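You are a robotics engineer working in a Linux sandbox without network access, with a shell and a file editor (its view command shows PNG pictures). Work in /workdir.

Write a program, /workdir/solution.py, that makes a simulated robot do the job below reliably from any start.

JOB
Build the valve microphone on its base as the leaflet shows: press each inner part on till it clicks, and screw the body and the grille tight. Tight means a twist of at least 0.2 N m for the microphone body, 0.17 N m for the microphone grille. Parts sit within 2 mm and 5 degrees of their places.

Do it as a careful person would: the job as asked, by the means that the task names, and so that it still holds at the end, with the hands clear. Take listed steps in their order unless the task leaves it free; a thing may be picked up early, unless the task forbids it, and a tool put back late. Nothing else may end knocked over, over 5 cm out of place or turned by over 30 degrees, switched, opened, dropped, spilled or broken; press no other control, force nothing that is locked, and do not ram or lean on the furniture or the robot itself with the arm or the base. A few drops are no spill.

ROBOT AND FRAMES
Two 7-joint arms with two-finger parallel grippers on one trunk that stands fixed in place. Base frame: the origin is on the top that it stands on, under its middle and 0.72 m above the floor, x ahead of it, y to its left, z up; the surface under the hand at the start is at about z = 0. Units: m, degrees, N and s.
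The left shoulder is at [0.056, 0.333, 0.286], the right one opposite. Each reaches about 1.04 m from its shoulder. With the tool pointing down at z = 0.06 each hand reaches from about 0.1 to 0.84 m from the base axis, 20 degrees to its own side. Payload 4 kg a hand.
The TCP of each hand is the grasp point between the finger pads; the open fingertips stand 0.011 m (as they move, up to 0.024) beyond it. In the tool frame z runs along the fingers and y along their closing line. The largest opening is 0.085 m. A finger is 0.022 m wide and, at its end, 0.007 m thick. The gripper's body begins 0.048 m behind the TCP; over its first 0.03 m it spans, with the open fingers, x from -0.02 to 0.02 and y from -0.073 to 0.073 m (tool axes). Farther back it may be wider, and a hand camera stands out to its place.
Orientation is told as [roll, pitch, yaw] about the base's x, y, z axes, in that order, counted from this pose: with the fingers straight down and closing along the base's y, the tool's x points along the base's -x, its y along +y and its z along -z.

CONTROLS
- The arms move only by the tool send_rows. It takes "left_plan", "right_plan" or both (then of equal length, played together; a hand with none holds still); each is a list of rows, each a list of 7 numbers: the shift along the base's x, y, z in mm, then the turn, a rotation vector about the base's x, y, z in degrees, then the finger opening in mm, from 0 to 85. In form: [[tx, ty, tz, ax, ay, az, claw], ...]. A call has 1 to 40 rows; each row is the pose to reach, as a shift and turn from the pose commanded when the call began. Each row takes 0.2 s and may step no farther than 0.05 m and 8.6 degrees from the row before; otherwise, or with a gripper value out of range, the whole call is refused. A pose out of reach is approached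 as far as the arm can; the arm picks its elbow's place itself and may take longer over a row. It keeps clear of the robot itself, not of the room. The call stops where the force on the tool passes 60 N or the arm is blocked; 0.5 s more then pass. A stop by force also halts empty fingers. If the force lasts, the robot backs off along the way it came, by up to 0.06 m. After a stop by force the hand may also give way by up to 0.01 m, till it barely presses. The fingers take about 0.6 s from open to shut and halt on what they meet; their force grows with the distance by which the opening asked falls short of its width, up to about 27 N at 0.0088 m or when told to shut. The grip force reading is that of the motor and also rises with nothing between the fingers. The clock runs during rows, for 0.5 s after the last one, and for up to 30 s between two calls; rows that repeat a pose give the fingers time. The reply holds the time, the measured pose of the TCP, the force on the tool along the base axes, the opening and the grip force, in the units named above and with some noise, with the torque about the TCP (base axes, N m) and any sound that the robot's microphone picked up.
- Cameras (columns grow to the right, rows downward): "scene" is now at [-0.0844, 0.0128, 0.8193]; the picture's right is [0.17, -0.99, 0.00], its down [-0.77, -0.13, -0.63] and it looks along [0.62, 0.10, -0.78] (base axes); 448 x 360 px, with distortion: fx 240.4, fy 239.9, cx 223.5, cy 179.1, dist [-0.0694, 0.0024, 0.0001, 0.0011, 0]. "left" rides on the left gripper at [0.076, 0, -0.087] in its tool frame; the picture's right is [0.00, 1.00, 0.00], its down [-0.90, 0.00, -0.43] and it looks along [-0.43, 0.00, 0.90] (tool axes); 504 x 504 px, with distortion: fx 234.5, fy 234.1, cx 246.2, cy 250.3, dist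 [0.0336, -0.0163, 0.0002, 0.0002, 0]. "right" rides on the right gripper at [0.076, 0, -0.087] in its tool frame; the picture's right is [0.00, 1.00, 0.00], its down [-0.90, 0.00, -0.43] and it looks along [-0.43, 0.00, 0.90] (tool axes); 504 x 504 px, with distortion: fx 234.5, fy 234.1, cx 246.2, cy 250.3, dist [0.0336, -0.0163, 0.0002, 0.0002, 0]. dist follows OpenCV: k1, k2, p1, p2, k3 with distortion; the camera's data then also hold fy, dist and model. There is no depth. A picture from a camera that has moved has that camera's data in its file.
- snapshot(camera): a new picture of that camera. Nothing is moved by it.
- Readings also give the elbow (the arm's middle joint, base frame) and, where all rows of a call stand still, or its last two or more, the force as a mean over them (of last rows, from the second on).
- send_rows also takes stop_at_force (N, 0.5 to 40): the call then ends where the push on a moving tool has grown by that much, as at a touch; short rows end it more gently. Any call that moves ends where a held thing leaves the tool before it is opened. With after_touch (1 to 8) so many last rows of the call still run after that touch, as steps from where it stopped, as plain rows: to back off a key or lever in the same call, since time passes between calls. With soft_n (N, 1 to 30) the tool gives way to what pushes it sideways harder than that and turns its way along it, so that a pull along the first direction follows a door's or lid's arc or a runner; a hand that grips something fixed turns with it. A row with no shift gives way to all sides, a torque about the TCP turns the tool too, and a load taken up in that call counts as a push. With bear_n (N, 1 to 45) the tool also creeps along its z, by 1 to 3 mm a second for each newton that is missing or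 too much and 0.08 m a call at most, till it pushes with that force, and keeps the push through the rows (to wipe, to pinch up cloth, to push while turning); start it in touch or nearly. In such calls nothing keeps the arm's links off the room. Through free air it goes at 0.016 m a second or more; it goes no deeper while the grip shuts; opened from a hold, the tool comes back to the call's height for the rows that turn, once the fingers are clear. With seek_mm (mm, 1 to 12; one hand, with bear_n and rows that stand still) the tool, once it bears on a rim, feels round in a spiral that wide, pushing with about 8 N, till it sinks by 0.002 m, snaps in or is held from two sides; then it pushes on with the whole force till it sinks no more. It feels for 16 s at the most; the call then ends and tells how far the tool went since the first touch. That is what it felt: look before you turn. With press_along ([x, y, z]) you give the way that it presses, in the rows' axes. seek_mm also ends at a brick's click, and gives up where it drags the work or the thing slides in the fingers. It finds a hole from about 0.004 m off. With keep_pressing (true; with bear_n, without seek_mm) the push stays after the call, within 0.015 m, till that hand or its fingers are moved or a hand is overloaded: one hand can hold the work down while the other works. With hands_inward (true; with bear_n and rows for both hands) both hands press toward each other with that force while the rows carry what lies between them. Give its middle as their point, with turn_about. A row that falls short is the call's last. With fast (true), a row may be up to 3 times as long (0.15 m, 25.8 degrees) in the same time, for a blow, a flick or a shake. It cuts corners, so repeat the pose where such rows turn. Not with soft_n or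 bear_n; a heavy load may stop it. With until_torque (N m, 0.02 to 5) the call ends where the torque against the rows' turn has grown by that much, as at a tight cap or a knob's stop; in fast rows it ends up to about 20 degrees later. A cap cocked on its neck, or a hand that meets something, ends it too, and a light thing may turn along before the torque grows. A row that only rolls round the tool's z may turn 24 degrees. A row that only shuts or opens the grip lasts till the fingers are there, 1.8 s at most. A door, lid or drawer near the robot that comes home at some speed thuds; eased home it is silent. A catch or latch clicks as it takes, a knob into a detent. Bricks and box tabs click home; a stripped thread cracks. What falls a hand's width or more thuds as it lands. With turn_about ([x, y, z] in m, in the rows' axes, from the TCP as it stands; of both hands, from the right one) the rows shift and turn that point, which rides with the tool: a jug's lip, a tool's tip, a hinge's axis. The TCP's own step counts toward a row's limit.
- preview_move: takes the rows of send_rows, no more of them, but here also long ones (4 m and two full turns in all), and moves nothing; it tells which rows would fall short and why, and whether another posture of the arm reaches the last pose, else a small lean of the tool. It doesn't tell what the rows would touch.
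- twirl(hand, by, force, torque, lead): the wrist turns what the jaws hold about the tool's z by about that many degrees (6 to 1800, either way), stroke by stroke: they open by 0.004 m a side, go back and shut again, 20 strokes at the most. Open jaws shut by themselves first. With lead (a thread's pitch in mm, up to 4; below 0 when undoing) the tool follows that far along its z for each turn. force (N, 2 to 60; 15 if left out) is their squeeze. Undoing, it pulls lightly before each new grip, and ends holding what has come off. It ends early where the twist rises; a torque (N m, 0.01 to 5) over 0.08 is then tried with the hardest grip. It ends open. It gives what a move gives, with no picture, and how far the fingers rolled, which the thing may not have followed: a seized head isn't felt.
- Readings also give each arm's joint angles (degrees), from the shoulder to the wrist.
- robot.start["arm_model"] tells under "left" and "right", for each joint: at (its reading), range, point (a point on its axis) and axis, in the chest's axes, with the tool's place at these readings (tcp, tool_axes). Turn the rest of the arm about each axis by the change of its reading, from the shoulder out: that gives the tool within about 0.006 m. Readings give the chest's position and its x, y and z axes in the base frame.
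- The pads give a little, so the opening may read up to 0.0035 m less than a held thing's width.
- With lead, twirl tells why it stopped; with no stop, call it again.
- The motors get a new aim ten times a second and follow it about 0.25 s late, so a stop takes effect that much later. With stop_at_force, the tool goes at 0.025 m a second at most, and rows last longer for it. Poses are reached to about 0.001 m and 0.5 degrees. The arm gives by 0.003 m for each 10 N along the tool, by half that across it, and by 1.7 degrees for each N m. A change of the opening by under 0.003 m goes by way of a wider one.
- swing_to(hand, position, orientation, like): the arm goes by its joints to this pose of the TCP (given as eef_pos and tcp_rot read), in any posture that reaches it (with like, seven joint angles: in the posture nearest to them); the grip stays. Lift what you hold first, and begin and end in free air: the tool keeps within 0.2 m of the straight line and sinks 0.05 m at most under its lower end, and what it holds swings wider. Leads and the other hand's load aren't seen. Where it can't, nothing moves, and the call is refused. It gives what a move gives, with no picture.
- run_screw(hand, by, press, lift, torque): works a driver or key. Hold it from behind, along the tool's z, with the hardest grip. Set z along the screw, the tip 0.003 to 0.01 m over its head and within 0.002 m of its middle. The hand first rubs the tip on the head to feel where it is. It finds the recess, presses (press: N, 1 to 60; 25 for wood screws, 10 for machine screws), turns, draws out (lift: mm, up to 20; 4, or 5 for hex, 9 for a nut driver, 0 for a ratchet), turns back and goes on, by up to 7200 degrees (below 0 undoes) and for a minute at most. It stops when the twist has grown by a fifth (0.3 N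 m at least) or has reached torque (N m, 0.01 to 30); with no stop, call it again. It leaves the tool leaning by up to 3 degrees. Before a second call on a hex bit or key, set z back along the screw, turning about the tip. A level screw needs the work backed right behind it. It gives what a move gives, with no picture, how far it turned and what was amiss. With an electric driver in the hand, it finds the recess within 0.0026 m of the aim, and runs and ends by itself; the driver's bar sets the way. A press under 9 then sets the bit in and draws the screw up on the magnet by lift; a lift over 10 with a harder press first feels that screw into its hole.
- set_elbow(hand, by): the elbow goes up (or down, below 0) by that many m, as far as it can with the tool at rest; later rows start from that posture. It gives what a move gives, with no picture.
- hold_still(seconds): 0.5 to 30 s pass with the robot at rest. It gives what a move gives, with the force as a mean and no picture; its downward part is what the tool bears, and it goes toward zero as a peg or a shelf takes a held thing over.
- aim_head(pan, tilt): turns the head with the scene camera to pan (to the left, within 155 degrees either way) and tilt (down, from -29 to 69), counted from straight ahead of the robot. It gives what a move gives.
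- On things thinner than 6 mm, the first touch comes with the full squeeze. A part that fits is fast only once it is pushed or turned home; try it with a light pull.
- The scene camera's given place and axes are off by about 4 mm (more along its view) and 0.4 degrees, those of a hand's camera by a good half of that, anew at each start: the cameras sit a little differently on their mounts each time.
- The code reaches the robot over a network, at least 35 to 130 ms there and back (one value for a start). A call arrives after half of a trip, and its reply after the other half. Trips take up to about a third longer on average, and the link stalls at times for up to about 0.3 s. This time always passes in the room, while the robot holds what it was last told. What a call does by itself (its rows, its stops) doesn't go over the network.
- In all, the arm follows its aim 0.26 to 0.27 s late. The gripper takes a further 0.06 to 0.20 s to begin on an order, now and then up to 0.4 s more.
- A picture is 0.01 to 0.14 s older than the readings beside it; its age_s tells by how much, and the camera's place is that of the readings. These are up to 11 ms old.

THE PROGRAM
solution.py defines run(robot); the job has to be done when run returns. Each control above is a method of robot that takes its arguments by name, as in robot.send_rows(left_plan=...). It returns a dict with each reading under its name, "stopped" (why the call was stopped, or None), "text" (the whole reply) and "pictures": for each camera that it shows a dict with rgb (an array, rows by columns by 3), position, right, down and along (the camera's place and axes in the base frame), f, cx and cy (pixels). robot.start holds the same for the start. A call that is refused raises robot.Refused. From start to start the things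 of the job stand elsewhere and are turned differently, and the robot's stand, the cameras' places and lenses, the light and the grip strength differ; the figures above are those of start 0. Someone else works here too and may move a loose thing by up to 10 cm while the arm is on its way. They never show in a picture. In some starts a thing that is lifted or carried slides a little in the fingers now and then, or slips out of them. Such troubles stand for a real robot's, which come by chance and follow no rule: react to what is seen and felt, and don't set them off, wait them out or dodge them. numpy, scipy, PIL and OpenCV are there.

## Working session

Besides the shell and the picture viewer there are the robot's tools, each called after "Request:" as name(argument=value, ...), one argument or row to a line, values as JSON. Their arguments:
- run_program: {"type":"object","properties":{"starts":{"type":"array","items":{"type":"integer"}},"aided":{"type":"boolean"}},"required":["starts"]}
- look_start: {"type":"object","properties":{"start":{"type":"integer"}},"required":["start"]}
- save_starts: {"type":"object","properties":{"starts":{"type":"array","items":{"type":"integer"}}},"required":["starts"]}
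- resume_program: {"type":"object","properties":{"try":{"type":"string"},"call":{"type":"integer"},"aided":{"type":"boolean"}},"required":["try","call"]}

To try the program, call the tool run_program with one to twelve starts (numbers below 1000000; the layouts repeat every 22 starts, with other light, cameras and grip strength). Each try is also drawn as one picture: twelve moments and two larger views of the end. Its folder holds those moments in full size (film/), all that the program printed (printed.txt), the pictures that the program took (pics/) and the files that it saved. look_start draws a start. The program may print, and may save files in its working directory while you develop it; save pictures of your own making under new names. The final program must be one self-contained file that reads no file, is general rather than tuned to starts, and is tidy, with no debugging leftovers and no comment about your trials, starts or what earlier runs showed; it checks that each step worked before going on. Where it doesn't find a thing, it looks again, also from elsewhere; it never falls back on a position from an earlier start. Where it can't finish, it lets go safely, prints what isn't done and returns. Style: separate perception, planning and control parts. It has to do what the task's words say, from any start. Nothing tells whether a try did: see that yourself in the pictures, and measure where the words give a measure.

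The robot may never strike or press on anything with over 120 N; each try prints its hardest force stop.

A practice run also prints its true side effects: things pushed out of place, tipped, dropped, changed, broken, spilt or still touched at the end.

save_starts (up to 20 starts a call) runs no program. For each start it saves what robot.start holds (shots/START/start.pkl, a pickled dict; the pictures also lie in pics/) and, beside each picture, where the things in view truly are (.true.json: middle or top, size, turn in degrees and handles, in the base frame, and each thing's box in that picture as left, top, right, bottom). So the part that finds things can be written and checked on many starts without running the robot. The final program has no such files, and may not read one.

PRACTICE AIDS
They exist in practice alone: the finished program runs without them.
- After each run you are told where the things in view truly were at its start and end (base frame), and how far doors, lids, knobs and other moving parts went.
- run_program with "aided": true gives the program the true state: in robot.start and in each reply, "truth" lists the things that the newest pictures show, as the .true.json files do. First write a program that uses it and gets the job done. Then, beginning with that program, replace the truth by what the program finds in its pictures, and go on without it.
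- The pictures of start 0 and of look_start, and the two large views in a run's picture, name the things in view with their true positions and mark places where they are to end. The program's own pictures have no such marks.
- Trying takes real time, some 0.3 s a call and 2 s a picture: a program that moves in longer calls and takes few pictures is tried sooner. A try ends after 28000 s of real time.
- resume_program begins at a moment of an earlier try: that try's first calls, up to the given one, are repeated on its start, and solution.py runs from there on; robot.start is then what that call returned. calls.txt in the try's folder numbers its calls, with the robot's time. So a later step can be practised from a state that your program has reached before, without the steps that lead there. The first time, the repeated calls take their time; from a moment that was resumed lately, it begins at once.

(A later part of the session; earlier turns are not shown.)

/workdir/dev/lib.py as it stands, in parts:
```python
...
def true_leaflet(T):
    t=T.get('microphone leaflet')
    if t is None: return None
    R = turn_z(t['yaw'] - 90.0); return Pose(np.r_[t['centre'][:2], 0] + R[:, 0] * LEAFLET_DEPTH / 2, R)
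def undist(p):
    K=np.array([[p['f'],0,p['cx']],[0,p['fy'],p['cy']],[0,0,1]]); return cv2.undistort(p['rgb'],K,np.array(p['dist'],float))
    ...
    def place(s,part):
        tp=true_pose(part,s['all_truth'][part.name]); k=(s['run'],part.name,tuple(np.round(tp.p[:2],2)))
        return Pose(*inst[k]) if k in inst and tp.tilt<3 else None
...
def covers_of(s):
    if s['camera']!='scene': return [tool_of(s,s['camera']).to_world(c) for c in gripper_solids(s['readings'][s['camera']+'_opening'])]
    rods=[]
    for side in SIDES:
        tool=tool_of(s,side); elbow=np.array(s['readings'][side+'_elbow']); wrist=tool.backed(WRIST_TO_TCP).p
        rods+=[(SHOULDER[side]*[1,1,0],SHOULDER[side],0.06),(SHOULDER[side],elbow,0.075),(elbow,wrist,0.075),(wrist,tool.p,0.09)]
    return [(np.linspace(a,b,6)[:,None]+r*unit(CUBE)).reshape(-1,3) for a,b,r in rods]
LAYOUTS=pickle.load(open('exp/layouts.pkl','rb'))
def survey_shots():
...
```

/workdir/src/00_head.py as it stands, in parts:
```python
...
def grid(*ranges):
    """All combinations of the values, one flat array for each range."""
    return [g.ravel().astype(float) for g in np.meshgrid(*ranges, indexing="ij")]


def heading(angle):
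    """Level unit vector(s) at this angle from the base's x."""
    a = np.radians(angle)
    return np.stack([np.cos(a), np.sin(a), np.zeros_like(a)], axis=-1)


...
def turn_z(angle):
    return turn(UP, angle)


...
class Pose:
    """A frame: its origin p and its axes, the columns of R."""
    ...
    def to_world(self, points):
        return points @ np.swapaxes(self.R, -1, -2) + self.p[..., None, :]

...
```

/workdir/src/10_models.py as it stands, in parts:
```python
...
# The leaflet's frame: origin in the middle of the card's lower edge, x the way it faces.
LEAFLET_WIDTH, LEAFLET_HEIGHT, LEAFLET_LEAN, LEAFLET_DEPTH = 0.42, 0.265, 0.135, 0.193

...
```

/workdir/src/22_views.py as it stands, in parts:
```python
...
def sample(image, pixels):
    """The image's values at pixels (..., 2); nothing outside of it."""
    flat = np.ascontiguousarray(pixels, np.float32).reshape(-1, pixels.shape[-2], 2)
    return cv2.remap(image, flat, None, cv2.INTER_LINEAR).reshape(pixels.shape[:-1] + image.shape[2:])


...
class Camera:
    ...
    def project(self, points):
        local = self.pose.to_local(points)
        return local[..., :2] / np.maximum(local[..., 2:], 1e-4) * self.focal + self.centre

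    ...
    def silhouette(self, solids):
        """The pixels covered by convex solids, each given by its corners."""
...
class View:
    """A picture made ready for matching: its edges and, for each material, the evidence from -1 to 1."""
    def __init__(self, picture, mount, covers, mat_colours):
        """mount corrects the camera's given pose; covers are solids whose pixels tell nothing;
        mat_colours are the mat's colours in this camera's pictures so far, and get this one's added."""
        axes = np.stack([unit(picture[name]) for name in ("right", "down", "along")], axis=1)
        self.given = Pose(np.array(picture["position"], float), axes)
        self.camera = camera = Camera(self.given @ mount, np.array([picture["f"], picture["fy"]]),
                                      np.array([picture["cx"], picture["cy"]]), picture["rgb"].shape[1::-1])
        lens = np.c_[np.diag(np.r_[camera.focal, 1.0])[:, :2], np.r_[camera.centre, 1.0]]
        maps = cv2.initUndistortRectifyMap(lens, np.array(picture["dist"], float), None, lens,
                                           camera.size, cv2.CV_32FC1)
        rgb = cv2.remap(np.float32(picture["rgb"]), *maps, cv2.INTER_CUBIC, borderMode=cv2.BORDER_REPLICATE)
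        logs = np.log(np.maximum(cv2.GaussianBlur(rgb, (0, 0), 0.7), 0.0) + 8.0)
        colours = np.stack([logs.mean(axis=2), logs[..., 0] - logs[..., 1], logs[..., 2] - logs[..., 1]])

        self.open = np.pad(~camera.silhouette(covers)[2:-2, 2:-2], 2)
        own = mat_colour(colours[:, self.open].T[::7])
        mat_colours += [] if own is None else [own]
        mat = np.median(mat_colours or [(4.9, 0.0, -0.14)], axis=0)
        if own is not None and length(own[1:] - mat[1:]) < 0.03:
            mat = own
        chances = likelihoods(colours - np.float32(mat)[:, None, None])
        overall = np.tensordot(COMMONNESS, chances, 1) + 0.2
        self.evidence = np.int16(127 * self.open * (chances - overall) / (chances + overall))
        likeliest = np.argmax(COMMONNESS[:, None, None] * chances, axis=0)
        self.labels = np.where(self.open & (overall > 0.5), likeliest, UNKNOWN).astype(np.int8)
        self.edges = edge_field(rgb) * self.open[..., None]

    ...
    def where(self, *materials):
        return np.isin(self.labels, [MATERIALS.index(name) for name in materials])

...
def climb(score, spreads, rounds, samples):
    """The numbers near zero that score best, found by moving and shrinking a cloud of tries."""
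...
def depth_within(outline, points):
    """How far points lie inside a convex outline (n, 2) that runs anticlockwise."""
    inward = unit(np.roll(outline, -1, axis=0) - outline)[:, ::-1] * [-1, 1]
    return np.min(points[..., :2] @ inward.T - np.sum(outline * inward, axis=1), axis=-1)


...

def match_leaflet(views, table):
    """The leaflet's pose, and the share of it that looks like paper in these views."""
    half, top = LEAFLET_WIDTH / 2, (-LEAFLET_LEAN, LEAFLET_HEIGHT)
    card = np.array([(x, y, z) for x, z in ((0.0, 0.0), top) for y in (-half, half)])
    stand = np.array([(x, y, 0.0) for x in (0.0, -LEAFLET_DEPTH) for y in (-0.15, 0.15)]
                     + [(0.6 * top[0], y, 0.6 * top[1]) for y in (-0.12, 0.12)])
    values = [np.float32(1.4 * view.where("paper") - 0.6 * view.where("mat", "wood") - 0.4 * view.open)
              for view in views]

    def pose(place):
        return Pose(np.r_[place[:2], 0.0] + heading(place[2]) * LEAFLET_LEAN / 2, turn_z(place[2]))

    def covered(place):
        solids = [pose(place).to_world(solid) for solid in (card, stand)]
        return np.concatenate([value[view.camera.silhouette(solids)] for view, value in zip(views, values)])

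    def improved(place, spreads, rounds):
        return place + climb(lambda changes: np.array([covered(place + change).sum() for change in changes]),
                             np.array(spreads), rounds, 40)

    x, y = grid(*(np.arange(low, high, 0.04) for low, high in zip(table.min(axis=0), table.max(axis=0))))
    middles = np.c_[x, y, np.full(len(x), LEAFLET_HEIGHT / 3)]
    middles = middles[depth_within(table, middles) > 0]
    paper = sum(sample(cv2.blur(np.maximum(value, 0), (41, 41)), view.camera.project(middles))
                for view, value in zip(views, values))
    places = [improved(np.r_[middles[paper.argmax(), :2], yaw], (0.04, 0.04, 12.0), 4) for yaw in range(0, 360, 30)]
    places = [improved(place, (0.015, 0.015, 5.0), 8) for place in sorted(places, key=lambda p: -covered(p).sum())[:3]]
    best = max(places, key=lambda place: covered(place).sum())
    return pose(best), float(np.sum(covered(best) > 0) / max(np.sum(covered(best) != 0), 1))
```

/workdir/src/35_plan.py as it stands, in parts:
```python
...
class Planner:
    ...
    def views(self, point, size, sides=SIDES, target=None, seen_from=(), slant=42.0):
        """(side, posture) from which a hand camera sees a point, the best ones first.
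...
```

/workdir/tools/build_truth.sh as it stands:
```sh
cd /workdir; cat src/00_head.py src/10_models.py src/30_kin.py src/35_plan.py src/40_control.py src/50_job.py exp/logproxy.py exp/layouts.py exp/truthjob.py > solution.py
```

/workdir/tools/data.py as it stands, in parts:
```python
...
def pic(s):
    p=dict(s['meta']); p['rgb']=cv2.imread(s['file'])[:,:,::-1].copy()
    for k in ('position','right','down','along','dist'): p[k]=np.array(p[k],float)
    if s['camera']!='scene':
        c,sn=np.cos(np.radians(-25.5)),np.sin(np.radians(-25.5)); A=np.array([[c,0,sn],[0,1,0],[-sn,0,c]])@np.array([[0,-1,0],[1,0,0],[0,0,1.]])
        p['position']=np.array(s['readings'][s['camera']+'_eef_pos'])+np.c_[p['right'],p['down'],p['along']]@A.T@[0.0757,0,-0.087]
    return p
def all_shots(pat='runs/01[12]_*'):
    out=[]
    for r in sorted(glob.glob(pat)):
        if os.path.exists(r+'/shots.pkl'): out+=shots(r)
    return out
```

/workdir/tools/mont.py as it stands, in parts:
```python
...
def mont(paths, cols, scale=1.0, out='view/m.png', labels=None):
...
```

```bash
cd /workdir && cat dev/lib.py dev/t7.py exp/logproxy.py exp/truthjob.py tools/data.py; sed -n 1,80p dev/t2.py
```

```text
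import os; os.environ['OPENBLAS_NUM_THREADS']='1'
import sys, os, pickle, time, glob; sys.path.insert(0,'/workdir/tools'); os.chdir('/workdir')
from data import *; from mont import mont
for _f in sorted(glob.glob('/workdir/src/*.py')): exec(compile(open(_f).read(),_f,'exec'))
cv2.setNumThreads(1)
np.set_printoptions(precision=2,suppress=True,linewidth=200)
ALL=(BASE,)+ORDER; BYNAME={p.name:p for p in ALL}; EYE=Pose(np.zeros(3),np.eye(3))
def true_pose(part, t):
    c = np.array(t['centre'], float)
    if t['tilt'] < 3:
        return Pose(np.r_[c[:2], 0.009 if t['foot_top_z'][0] > 0.005 else 0.0], turn_z(float(t['yaw'])))
    R = turn_z(float(t['yaw'])) @ turn_y(float(t['tilt']))
    return Pose(c - R[:, 2] * part.height / 2, R)
def true_leaflet(T):
    t=T.get('microphone leaflet')
    if t is None: return None
    R = turn_z(t['yaw'] - 90.0); return Pose(np.r_[t['centre'][:2], 0] + R[:, 0] * LEAFLET_DEPTH / 2, R)
def undist(p):
    K=np.array([[p['f'],0,p['cx']],[0,p['fy'],p['cy']],[0,0,1]]); return cv2.undistort(p['rgb'],K,np.array(p['dist'],float))
def draw(view,rgb,part,pose,size=250,span=1.35,tpl=True,gamma=0.7):
    cam=view.camera; c=part.middle(pose); uv=cam.project(c); d=cam.pose.to_local(c)[2]
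    r=cam.focal[0]*np.hypot(part.radius,part.height/2)*span/d*(length(c-cam.pose.p)/d)**0.7; k=size/2/r
    M=np.array([[k,0,size/2-uv[0]*k],[0,k,size/2-uv[1]*k]])
    im=cv2.warpAffine(np.ascontiguousarray(rgb[:,:,::-1]),M,(size,size),flags=cv2.INTER_CUBIC)
    im=(255*(im/255.)**gamma).astype(np.uint8)
    if tpl:
        t=Template(part,pose,view)
        for u in cam.project(pose.to_world(t.points[:t.count]))@M[:,:2].T+M[:,2]: cv2.circle(im,(int(u[0]*16),int(u[1]*16)),14,(0,255,255),-1,cv2.LINE_AA,4)
    return im
def calibrated():
    mounts,inst=pickle.load(open('dev/ba.pkl','rb'))
    def mount(s):
        x=mounts.get((s['run'],s['camera']),np.zeros(7)); return Pose(x[:3],Rotation.from_rotvec(x[3:6]).as_matrix())
    def place(s,part):
        tp=true_pose(part,s['all_truth'][part.name]); k=(s['run'],part.name,tuple(np.round(tp.p[:2],2)))
        return Pose(*inst[k]) if k in inst and tp.tilt<3 else None
    return mount,place
def tool_of(s,side):
    r=s['readings']; return Pose(np.array(r[side+'_eef_pos'],float),Rotation.from_euler('xyz',r[side+'_tcp_rot'],degrees=True).as_matrix()@TOOL_DOWN)
def covers_of(s):
    if s['camera']!='scene': return [tool_of(s,s['camera']).to_world(c) for c in gripper_solids(s['readings'][s['camera']+'_opening'])]
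    rods=[]
    for side in SIDES:
        tool=tool_of(s,side); elbow=np.array(s['readings'][side+'_elbow']); wrist=tool.backed(WRIST_TO_TCP).p
        rods+=[(SHOULDER[side]*[1,1,0],SHOULDER[side],0.06),(SHOULDER[side],elbow,0.075),(elbow,wrist,0.075),(wrist,tool.p,0.09)]
    return [(np.linspace(a,b,6)[:,None]+r*unit(CUBE)).reshape(-1,3) for a,b,r in rods]
LAYOUTS=pickle.load(open('exp/layouts.pkl','rb'))
def survey_shots():
    out=[]
    for run in sorted(glob.glob('runs/010_*')):
        if not os.path.exists(run+'/survey.pkl'): continue
        log,T=pickle.load(open(run+'/survey.pkl','rb')); files=sorted(f for f in glob.glob(run+'/pics/*.png') if '/000_' not in f); st=int(run.split('start')[1])
        for (cam,p,h,qs),f in zip(log,files):
            r={}
            for side in SIDES:
                e,w,t=forward(side,qs[side])
                if side==cam: t=Pose(h[0],h[1])
                r.update({side+'_eef_pos':t.p,side+'_tcp_rot':Rotation.from_matrix(t.R@TOOL_DOWN).as_euler('xyz',degrees=True),side+'_elbow':e,side+'_opening':0.085})
            out.append(dict(camera=cam,meta={k:v for k,v in p.items() if k!='rgb'},all_truth={**LAYOUTS[st%22],**T},tag='scene' if cam=='scene' else 'survey',readings=r,file=f,run=run,start=st))
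    return out
exec(open('/workdir/dev/lib.py').read())
S=all_shots()+survey_shots(); ims=[]
c=[s for s in S if s['tag']=='scene']
for s in c:
    p=pic(s); v=View(p,EYE,covers_of(s),[]); im=undist(p)[:,:,::-1].copy(); t0=time.time()
    table=find_table([v]); lf,share=match_leaflet([v],table); t1=time.time()
    T=LAYOUTS[s['start']%22]; tl=true_leaflet(T); tb=np.array(s['all_truth'][BASE.name]['centre'])
    ms=[match_upright(BASE,q,[v],0.015) for q in likely_places(BASE,v,table,4)]; ms.sort(key=lambda m:-m.score)
    print(s['start'],'leaflet',(lf.p-tl.p)[:2]*1000,rotation_vector(lf.R@tl.R.T)[2].round(1),round(share,2),'%.1fs'%(t1-t0),'base',(ms[0].pose.p-tb)[:2]*1000,np.array([m.score for m in ms]),'table',length(np.diff(table,axis=0))[:2],depth_within(table,tb).round(2))
    f=np.zeros_like(im); f[v.where('mat')]=(0,130,0); f[v.where('wood')]=(0,130,200); f[v.where('paper')]=(255,255,255); f[v.where('slate')]=(150,0,150)
    im=(im*0.4+f*0.6).astype(np.uint8)
    cv2.polylines(im,[v.camera.project(np.c_[table,np.zeros(4)]).astype(np.int32)],True,(0,0,255))
    cv2.polylines(im,[v.camera.project(lf.to_world(np.array([(0,-.21,0),(0,.21,0),(-.135,.21,.265),(-.135,-.21,.265)]))).astype(np.int32)],True,(255,0,0))
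    ims+=[im]
mont(ims[1:],5,0.85,'view/m.png')


# ---------------------------------------------------------------- development logging
import pickle as _pickle, time as _time, traceback as _tb
class Proxy:
    def __init__(s, robot):
        s._r = robot; s.start = robot.start; s.Refused = robot.Refused; s.f = open('log.txt', 'w'); s.n = 0
        s.last = robot.start; s.shots = []; s.T = {}; s.note_truth(robot.start)
    def note_truth(s, r):
        for t in r.get('truth', []) or []: s.T[t['name']] = t
    def say(s, *a):
        s.f.write('# ' + ' '.join(str(x) for x in a) + '\n'); s.f.flush()
    def __getattr__(s, name):
        def call(**kw):
            r = getattr(s._r, name)(**kw); s.n += 1
            if name == 'snapshot':
                s.note_truth(r); cam = kw['camera']
                s.shots.append(dict(call=s.n, camera=cam, meta={k: v for k, v in r['pictures'][cam].items() if k != 'rgb'}, truth=r.get('truth'), all_truth=dict(s.T), tag=getattr(s, 'tag', None),
                                    readings={k: v for k, v in s.last.items() if k.startswith(('left_', 'right_', 'time'))}))
                s.f.write(f'{s.n} snapshot {cam} {getattr(s, "tag", "")}\n'); s.f.flush(); return r
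            if name == 'preview_move': return r
            s.last = r
            side = kw.get('hand') or ('left' if 'left_plan' in kw else 'right'); plan = kw.get(side + '_plan')
            opt = {k: v for k, v in kw.items() if not k.endswith('_plan') and k not in ('hand', 'like', 'orientation', 'position')}
            extra = [l.split('; the commanded')[0][:200] for l in r['text'].split('\n') if not l.startswith(('time_s', 'left_', 'right_', 'chest', 'head pan', 'left joints', 'right joints'))]
            s.f.write(f"{s.n} t={r['time_s']} {name if name != 'send_rows' else ''} {side[0]} {'' if plan is None else str(len(plan)) + 'x' + str([round(v, 1) for v in plan[-1]]).replace(' ', '')} {opt or ''} p={r[side + '_eef_pos']} r={r[side + '_tcp_rot']} F={r[side + '_wrist_force']} M={r[side + '_moment']} o={r[side + '_opening']} q={[round(v) for v in r[side + '_joint angles']]} {extra or ''}\n".replace(', ', ','))
            s.f.flush(); return r
        return call
    def close(s):
        _pickle.dump(s.shots, open('shots.pkl', 'wb')); s.say('cpu', round(_time.process_time(), 1))
ALL = (BASE,) + ORDER
def true_pose(part, t):
    c = np.array(t['centre'], float)
    if t['tilt'] < 3:
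        return Pose(np.r_[c[:2], 0.009 if t['foot_top_z'][0] > 0.005 else 0.0], turn_z(float(t['yaw'])))
    R = turn_z(float(t['yaw'])) @ turn_y(float(t['tilt']))
    return Pose(c - R[:, 2] * part.height / 2, R)
class Sight:
    def __init__(s, world): s.world = world
    def seen_free(s, points): return np.ones(points.shape[:-1], bool)
    def forget(s, part): pass
class TruthJob(Job):
    failed_grasps = ()
    def snap(s, cam, tag):
        s.rig.robot.tag = tag; pic = s.rig.picture(cam); T = s.rig.robot.T
        for part in ALL:
            if part.name in T and part not in s.world.mounted: s.world.places[part] = true_pose(part, T[part.name])
        t = T['microphone leaflet']; R = turn_z(t['yaw'] - 90.0)
        s.world.leaflet = Pose(np.r_[t['centre'][:2], 0] + R[:, 0] * LEAFLET_DEPTH / 2, R)
        return np.array(pic['position'])
    def look(s, part, **kw):
        pt = part.middle(s.world.places[part])
        side, q = next(s.planner.views(pt, part.radius, target=part, **kw))
        s.arms[side].claw = WIDE_OPEN; s.go(s.arms[side], q)
        return side, unit(s.snap(side, 'look ' + part.name) - pt)
    def examine(s, part): s.look(part)
    def measure(s, part, arm, tag='pre'): s.snap(arm.side, tag + ' ' + part.name); return True
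    def measure_base(s, arm): s.snap(arm.side, 'base')
def run(robot):
    robot = Proxy(robot); job = TruthJob(robot)
    try:
        job.clear_view(); job.rig.call('aim_head', pan=0, tilt=60); robot.tag = 'scene'; job.rig.picture('scene')
        best = min(LAYOUTS, key=lambda T: length(np.array(T[BASE.name]['centre']) - robot.T[BASE.name]['centre']))
        robot.T.update({k: v for k, v in best.items() if k not in robot.T})
        job.rig.call('aim_head', pan=25, tilt=50); job.snap('scene', 'scene2'); job.rig.call('aim_head', pan=0, tilt=60)
        robot.say('known', [p.name for p in job.world.places])
        side, d = job.look(BASE, slant=25); ds = [d]
        for i in range(2): ds.append(job.look(BASE, sides=(side,), seen_from=ds, slant=30)[1])
        for part in ORDER:
            if part in job.world.places and job.world.places[part].tilt > 3:
                ds = []
                for i in range(3): ds.append(job.look(part, seen_from=ds, slant=(42, 42, 20)[i])[1])
        for part in ORDER:
            robot.say(part.name, robot.T.get(part.name))
            if part not in job.world.places or job.world.places[part].tilt > 3: break
            for k in range(3):
                try: job.install(part); break
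                except Mishap as e:
                    robot.say('MISHAP', e); print('MISHAP', e)
                    if any(a.part for a in job.arms.values()) or k == 2: raise
                    for arm in job.arms.values(): arm.claw = WIDE_OPEN; job.travel(arm, PARK)
                    job.snap('scene', 'again'); robot.say(robot.T.get(part.name))
                    if job.world.places[part].tilt > 3: job.look(part); job.look(part, slant=20); raise
        for part in job.world.loose:
            if part in job.world.places and job.world.places[part].tilt < 3:
                job.look(part); g = job.planner.grasp(part)
                if g is None: continue
                arm = job.arms[g.side]; arm.claw = g.opening
                job.go(arm, inverse(arm.side, (job.world.places[part] @ g.hold).backed(APPROACH))[0]); job.measure(part, arm)
        for arm in job.arms.values(): job.travel(arm, PARK)
        job.snap('scene', 'end')
    except Exception as e:
        robot.say(_tb.format_exc()); print('FAILED', repr(e))
    robot.close()
import pickle, glob, json, cv2, numpy as np, os
def shots(run):
    S=pickle.load(open(f'{run}/shots.pkl','rb'))
    files=sorted([f for f in glob.glob(f'{run}/pics/*.png') if not os.path.basename(f).startswith('000_')],key=lambda f:int(os.path.basename(f).split('_')[0]))
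    assert len(files)==len(S),(run,len(files),len(S))
    for s,f in zip(S,files):
        s['file']=f; s['run']=run; s['start']=int(run.split('start')[1])
    return S
def pic(s):
    p=dict(s['meta']); p['rgb']=cv2.imread(s['file'])[:,:,::-1].copy()
    for k in ('position','right','down','along','dist'): p[k]=np.array(p[k],float)
    if s['camera']!='scene':
        c,sn=np.cos(np.radians(-25.5)),np.sin(np.radians(-25.5)); A=np.array([[c,0,sn],[0,1,0],[-sn,0,c]])@np.array([[0,-1,0],[1,0,0],[0,0,1.]])
        p['position']=np.array(s['readings'][s['camera']+'_eef_pos'])+np.c_[p['right'],p['down'],p['along']]@A.T@[0.0757,0,-0.087]
    return p
def all_shots(pat='runs/01[12]_*'):
    out=[]
    for r in sorted(glob.glob(pat)):
        if os.path.exists(r+'/shots.pkl'): out+=shots(r)
    return out
exec(open('/workdir/dev/lib_old.py').read())
S=all_shots(); runs=sorted(set(s['run'] for s in S))
def skew(v): return np.cross(np.eye(3),v)
def solve(obs):
    # measured = true - R dt - (R dr) x (p - eye)
    A=[];b=[]
    for cam,p in obs:
        A.append(np.c_[-cam.R, skew(p-cam.p)@cam.R, np.eye(3)[:,:2]]); b.append(p)
    A=np.concatenate(A); b=np.concatenate(b)
    W=np.concatenate([np.diag(1/np.array([0.00015,0.00015,0.0005]))@frame_along(p-cam.p).T for cam,p in obs]).reshape(-1,3,3)
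    Aw=(W@A.reshape(-1,3,8)).reshape(-1,8); bw=(W@b.reshape(-1,3,1)).ravel()
    prior=np.diag(np.r_[[1/0.002]*3,[1/np.radians(0.2)]*3,0,0])
    x=np.linalg.lstsq(np.r_[Aw,prior],np.r_[bw,np.zeros(8)],rcond=None)[0]
    return x,(A@x-b).reshape(-1,3)
np.set_printoptions(precision=1,suppress=True,linewidth=200)
for r in runs:
    c=[s for s in S if s['run']==r and s['tag']=='look microphone base']
    obs=[]
    if not c: continue
    for s in c:
        v=View(pic(s)); tp=true_pose(BASE,s['all_truth'][BASE.name]); pose,sc=shift_fit(BASE,tp,v); pose,sc=shift_fit(BASE,pose,v,0.001); obs.append((v.camera,pose.p))
    x,res=solve(obs)
    print(r[5:],c[0]['camera'][0],'dt',x[:3]*1000,'dr',np.degrees(x[3:6]).round(2),'base err',(x[6:]-tp.p[:2])*1000,'raw',np.array([(o[1]-tp.p)*1000 for o in obs]).ravel(),'res',np.abs(res).max()*1000//0.1/10)
```

```bash
cd /workdir && cat > dev/t9.py <<'E'
exec(open('/workdir/dev/lib.py').read())
print(LAYOUTS[0]['microphone leaflet']); print(LAYOUTS[0].keys())
for k,v in LAYOUTS[0].items():
    if k not in BYNAME and k!='microphone leaflet': print(k,v)
S=all_shots()+survey_shots()
c=[s for s in S if s['tag']=='scene']
ims=[]
for s in c:
    if s['start']%22 not in (2,4,5,11,21,1,7,13): continue
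    p=pic(s); v=View(p,EYE,covers_of(s),[]); im=undist(p)[:,:,::-1].copy(); k=3
    im=cv2.resize(im,None,fx=k,fy=k,interpolation=cv2.INTER_CUBIC)
    tl=true_leaflet(LAYOUTS[s['start']%22])
    P=lambda a:((v.camera.project(tl.to_world(np.array(a,float)))+0.5)*k-0.5).astype(np.int32)
    L,H=0.15,0.262
    cv2.polylines(im,[P([(0,-.21,0),(0,.21,0),(-L,.21,H),(-L,-.21,H)])],True,(255,0,0))
    cv2.polylines(im,[P([(0,-.21,0),(0,.21,0),(-.193,.21,0),(-.193,-.21,0)])],True,(0,0,255))
    u=P([(-.08,0,0.1)])[0]; x0=np.clip(u[0]-225,0,im.shape[1]-450); y0=np.clip(u[1]-225,0,im.shape[0]-450)
    im=im[y0:y0+450,x0:x0+450].copy(); cv2.putText(im,str(s['start']),(5,20),0,0.7,(0,255,255),2); ims.append(im)
mont(ims[:12],4,1.0,'view/m.png')
E
python3 dev/t9.py
```

```text
{'name': 'microphone leaflet', 'centre': [0.751, -0.184, 0.133], 'size': [0.42, 0.193, 0.265], 'yaw': -159.0, 'tilt': 0, 'foot_top_z': [0.0, 0.265]}
dict_keys(['microphone base', 'output transformer', 'round circuit board', 'valve damper', 'microphone body', 'capsule mount', 'microphone capsule', 'microphone grille', 'microphone shell board', 'microphone valve', 'microphone leaflet', 'microphone insides board'])
microphone shell board {'name': 'microphone shell board', 'centre': [0.342, 0.122, 0.01], 'size': [0.17, 0.17, 0.019], 'yaw': -176.0, 'tilt': 0, 'foot_top_z': [0.0, 0.019]}
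microphone insides board {'name': 'microphone insides board', 'centre': [0.94, 0.13, 0.009], 'size': [0.16, 0.16, 0.017], 'yaw': 180.0, 'tilt': 0, 'foot_top_z': [0.0, 0.017]}
```

View /workdir/view/m.png

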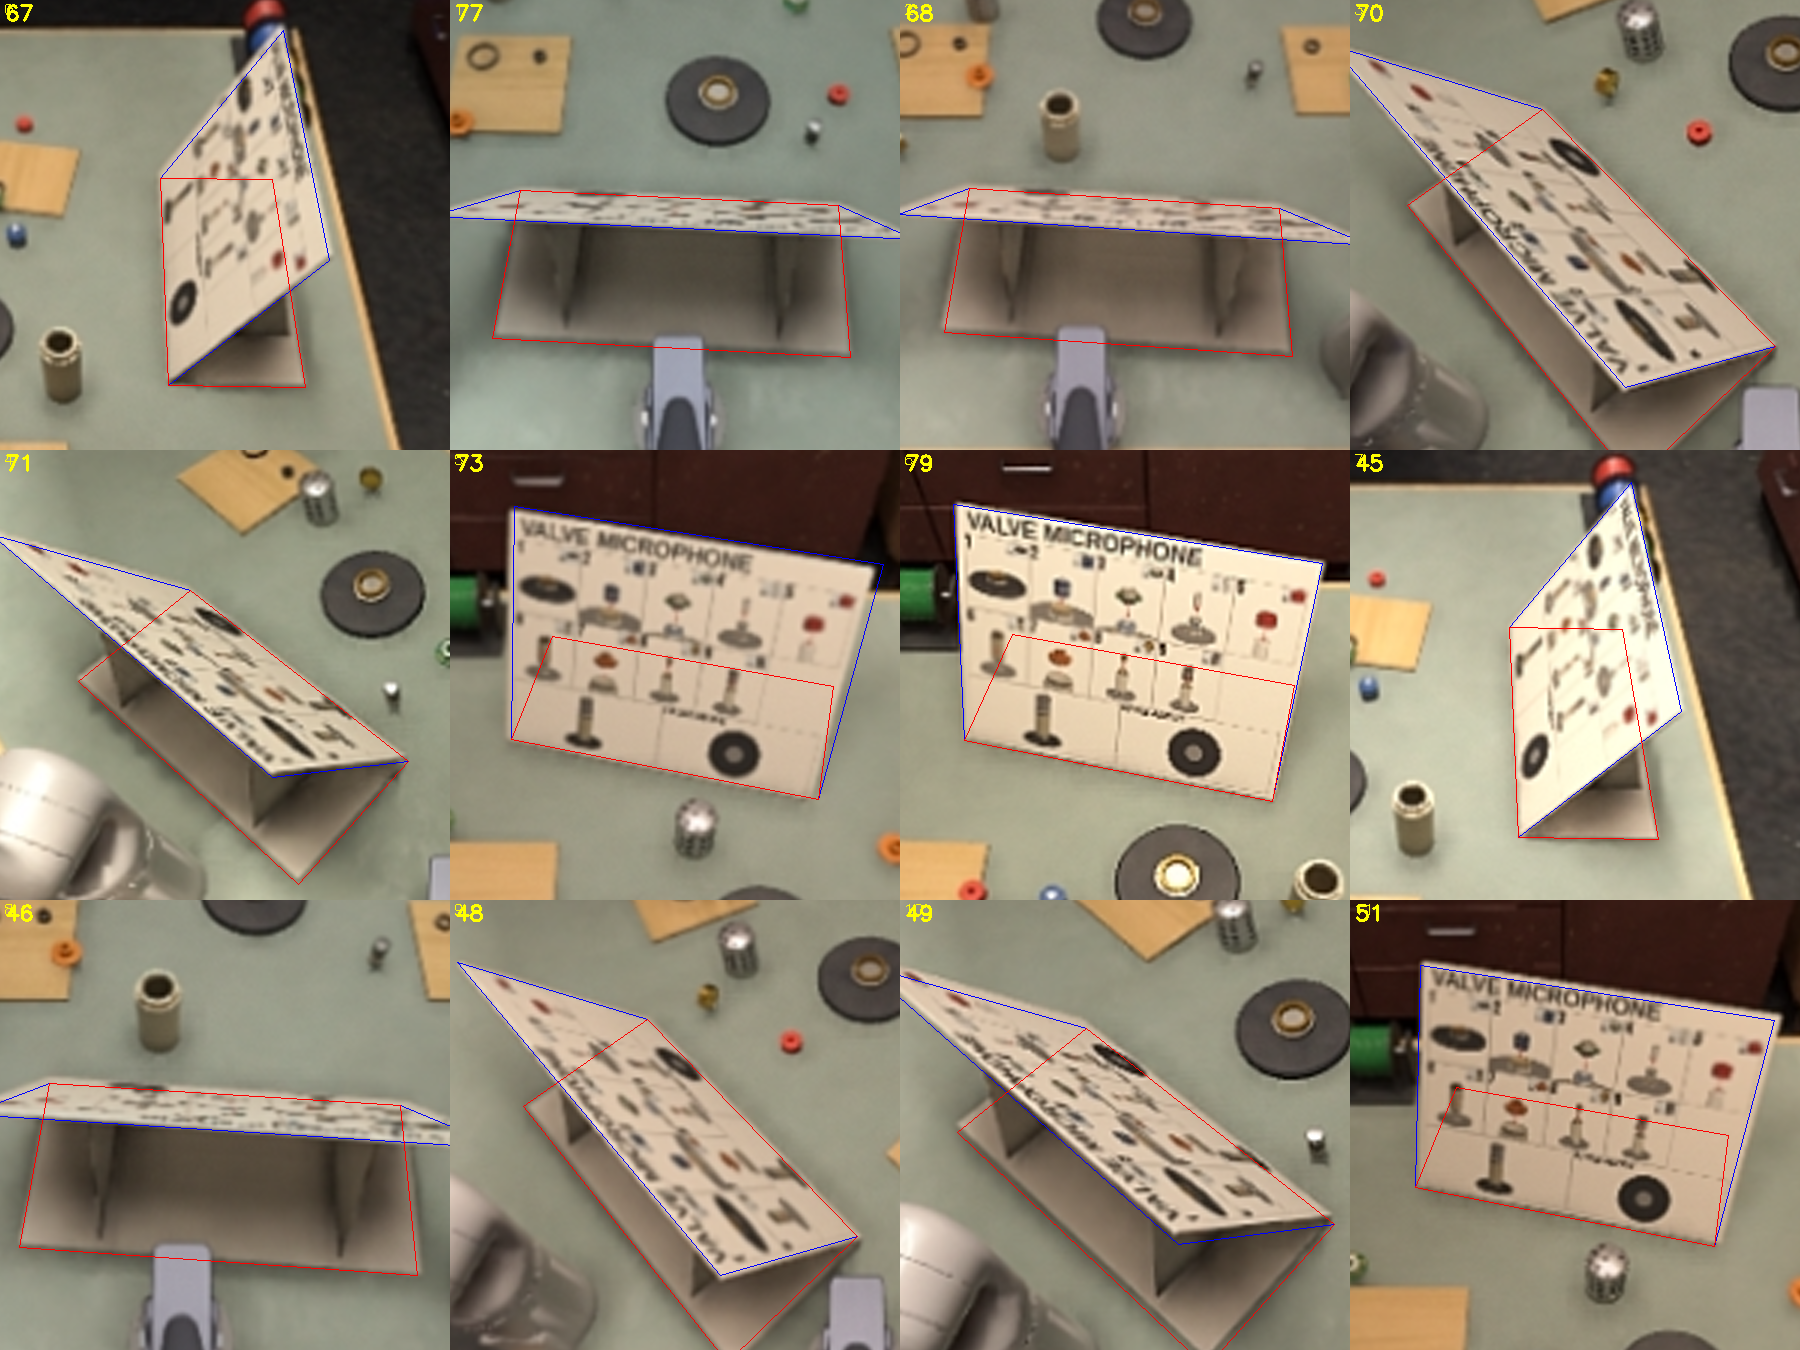

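```bash
cd /workdir && python3 - <<'E'
import re
p='src/10_models.py'; s=open(p).read()
s=s.replace("0.42, 0.265, 0.135, 0.193","0.42, 0.264, 0.15, 0.193"); open(p,'w').write(s)
p='src/22_views.py'; s=open(p).read()
s=s.replace("""        self.labels = np.where(self.open & (overall > 0.5), likeliest, UNKNOWN).astype(np.int8)
""","""        likeliest[(likeliest == MATERIALS.index("mat")) & (rgb[..., 0] > 248)] = MATERIALS.index("paper")
        self.labels = np.where(self.open & (overall > 0.5), likeliest, UNKNOWN).astype(np.int8)
""")
i=s.index("def match_leaflet")
s=s[:i]+'''def leaflet_solids(pose):
    """The corners of the card, of the plate that it stands on and of its two props."""
    half, top = LEAFLET_WIDTH / 2, np.array([-LEAFLET_LEAN, 0.0, LEAFLET_HEIGHT])
    sides, rear = np.array([[0.0, -half, 0.0], [0.0, half, 0.0]]), np.array([-LEAFLET_DEPTH, 0.0, 0.0])
    props = [0.64 * side + [0 * top, 0.6 * top, 0.9 * rear] for side in sides]
    return [pose.to_world(solid) for solid in (np.r_[sides, sides + top], np.r_[sides, sides + rear], *props)]


def match_leaflet(views, table):
    """The leaflet's pose, and the share of it that looks right in these views."""
    values = []
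    for view in views:
        over_table = view.camera.silhouette([np.c_[table, np.zeros(len(table))]])
        value = np.select([view.where("paper"), view.where("mat", "wood"), over_table], [1.0, -1.0, 0.4], -0.4)
        values.append(np.float32(value * view.open))

    def pose(place):
        return Pose(np.r_[place[:2], 0.0] + heading(place[2]) * LEAFLET_LEAN / 2, turn_z(place[2]))

    def covered(place):
        solids = leaflet_solids(pose(place))
        return np.concatenate([value[view.camera.silhouette(solids)] for view, value in zip(views, values)])

    def improved(place, spreads, rounds):
        return place + climb(lambda changes: np.array([covered(place + change).sum() for change in changes]),
                             np.array(spreads), rounds, 40)

    x, y = grid(*(np.arange(low, high, 0.04) for low, high in zip(table.min(axis=0), table.max(axis=0))))
    middles = np.c_[x, y, np.full(len(x), LEAFLET_HEIGHT / 3)]
    middles = middles[depth_within(table, middles) > 0]
    paper = sum(sample(cv2.blur(np.float32(view.where("paper")), (41, 41)), view.camera.project(middles))
                for view in views)
    places = [improved(np.r_[middles[paper.argmax(), :2], yaw], (0.04, 0.04, 12.0), 4) for yaw in range(0, 360, 30)]
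    places = [improved(place, (0.015, 0.015, 5.0), 8) for place in sorted(places, key=lambda p: -covered(p).sum())[:4]]
    best = max(places, key=lambda place: covered(place).sum())
    return pose(best), float(np.sum(covered(best) > 0) / max(np.sum(covered(best) != 0), 1))
'''
open(p,'w').write(s)
E
sed -i 's/(-.135,.21,.265),(-.135,-.21,.265)/(-.15,.21,.264),(-.15,-.21,.264)/' dev/t7.py && python3 dev/t7.py
```

```text
66 leaflet [4.01 5.35] 0.0 0.99 2.7s base [-0.61  5.1 ] [1.11 0.39 0.39 0.01] table [0.76 1.34] 0.12
67 leaflet [4.03 1.97] 0.8 0.99 2.7s base [3.26 5.31] [1.18 0.32 0.06 0.02] table [1.37 0.77] 0.19
72 leaflet [ 0.12 -5.53] -0.2 0.99 2.8s base [-0.28 -3.17] [1.17 0.45 0.42 0.07] table [1.36 0.76] 0.25
76 leaflet [-2.49 -3.23] -0.5 0.99 3.0s base [-4.56 -2.93] [ 1.13  0.4   0.08 -0.01] table [1.35 0.77] 0.15
77 leaflet [ 3.87 -0.57] -0.1 0.99 3.3s base [0.68 2.55] [1.19 0.46 0.23 0.21] table [1.35 0.76] 0.3
66 leaflet [4.51 6.04] -0.0 0.99 3.2s base [-0.65  4.81] [ 1.12  0.34  0.17 -0.  ] table [0.76 1.35] 0.12
68 leaflet [4.64 5.4 ] 0.1 1.0 3.0s base [5.53 4.62] [1.18 0.47 0.43 0.24] table [0.76 1.36] 0.15
69 leaflet [6.34 3.19] 0.4 0.97 3.1s base [1.3  1.53] [1.31 0.33 0.19 0.09] table [1.36 0.76] 0.22
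70 leaflet [-0.72 -2.05] -0.1 1.0 2.8s base [ 3.34 -2.52] [1.18 0.04 0.02] table [0.77 1.37] 0.16
71 leaflet [4.21 1.74] -0.1 0.99 2.2s base [3.26 3.15] [1.17 0.07] table [0.76 1.37] 0.28
73 leaflet [-0.79 11.25] -0.3 0.97 2.7s base [-0.97  8.94] [1.29 0.33 0.3  0.21] table [1.34 0.74] 0.19
75 leaflet [2.72 1.54] 0.3 0.99 2.4s base [4.43 6.03] [1.15 0.45 0.42 0.42] table [0.77 1.36] 0.19
79 leaflet [ 1.71 -0.61] -0.1 0.92 2.2s base [-2.16 -0.61] [1.24 0.37 0.21 0.19] table [0.76 1.36] 0.28
82 leaflet [2.56 6.18] -0.4 0.99 2.4s base [-1.38  5.08] [1.18 0.1  0.07] table [0.76 1.36] 0.21
83 leaflet [-1.11  7.03] 1.2 0.99 1.9s base [-4.68  8.91] [ 1.15  0.45  0.03 -0.01] table [0.76 1.35] 0.14
84 leaflet [-5.35 -2.89] -0.4 0.99 1.9s base [-5.48 -0.96] [1.25 0.42 0.33 0.3 ] table [1.29 0.77] 0.16
86 leaflet [7.5  8.14] 0.9 0.99 1.9s base [6.75 8.97] [1.17 0.39 0.07 0.03] table [0.76 1.33] 0.33
44 leaflet [4.36 1.23] -0.3 0.98 2.1s base [1.87 1.41] [ 1.11  0.16 -0.06] table [1.34 0.76] 0.11
45 leaflet [ 3.62 -1.6 ] -1.4 0.9 2.5s base [-1.17 -3.34] [1.16 0.37 0.09 0.03] table [1.34 0.76] 0.18
46 leaflet [ 3.01 -3.5 ] -0.4 1.0 2.4s base [ 8.02 -6.06] [1.17 0.48 0.22 0.17] table [0.78 1.38] 0.17
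47 leaflet [ 0.51 -6.08] -0.1 0.95 2.0s base [-3.08 -5.36] [1.34 0.29 0.17 0.09] table [0.76 1.36] 0.23
48 leaflet [-2.25 -4.83] 0.1 1.0 2.5s base [-1.14 -5.79] [1.21 0.14 0.11] table [0.77 1.37] 0.16
49 leaflet [10.19  3.  ] 0.2 1.0 1.9s base [9.72 3.03] [1.2  0.07 0.07] table [0.77 1.37] 0.28
50 leaflet [7.03 2.75] 0.4 0.99 1.8s base [8.98 9.65] [ 1.11  0.45  0.09 -0.03] table [0.77 1.39] 0.26
51 leaflet [ 4.61 -6.68] 0.2 0.98 1.8s base [-3.35 -5.42] [1.26 0.34 0.32 0.21] table [1.38 0.77] 0.2
52 leaflet [ 1.81 -2.53] 0.0 0.99 2.2s base [0.73 0.27] [ 1.16  0.29  0.08 -0.01] table [1.36 0.77] 0.34
53 leaflet [4.65 0.02] -0.3 0.99 2.5s base [-1.77  2.32] [1.1  0.44 0.37 0.3 ] table [0.77 1.35] 0.19
54 leaflet [ 6.42 -7.58] 0.3 0.99 1.7s base [ 9.49 -2.96] [ 1.14  0.43  0.08 -0.01] table [1.38 0.77] 0.15
```

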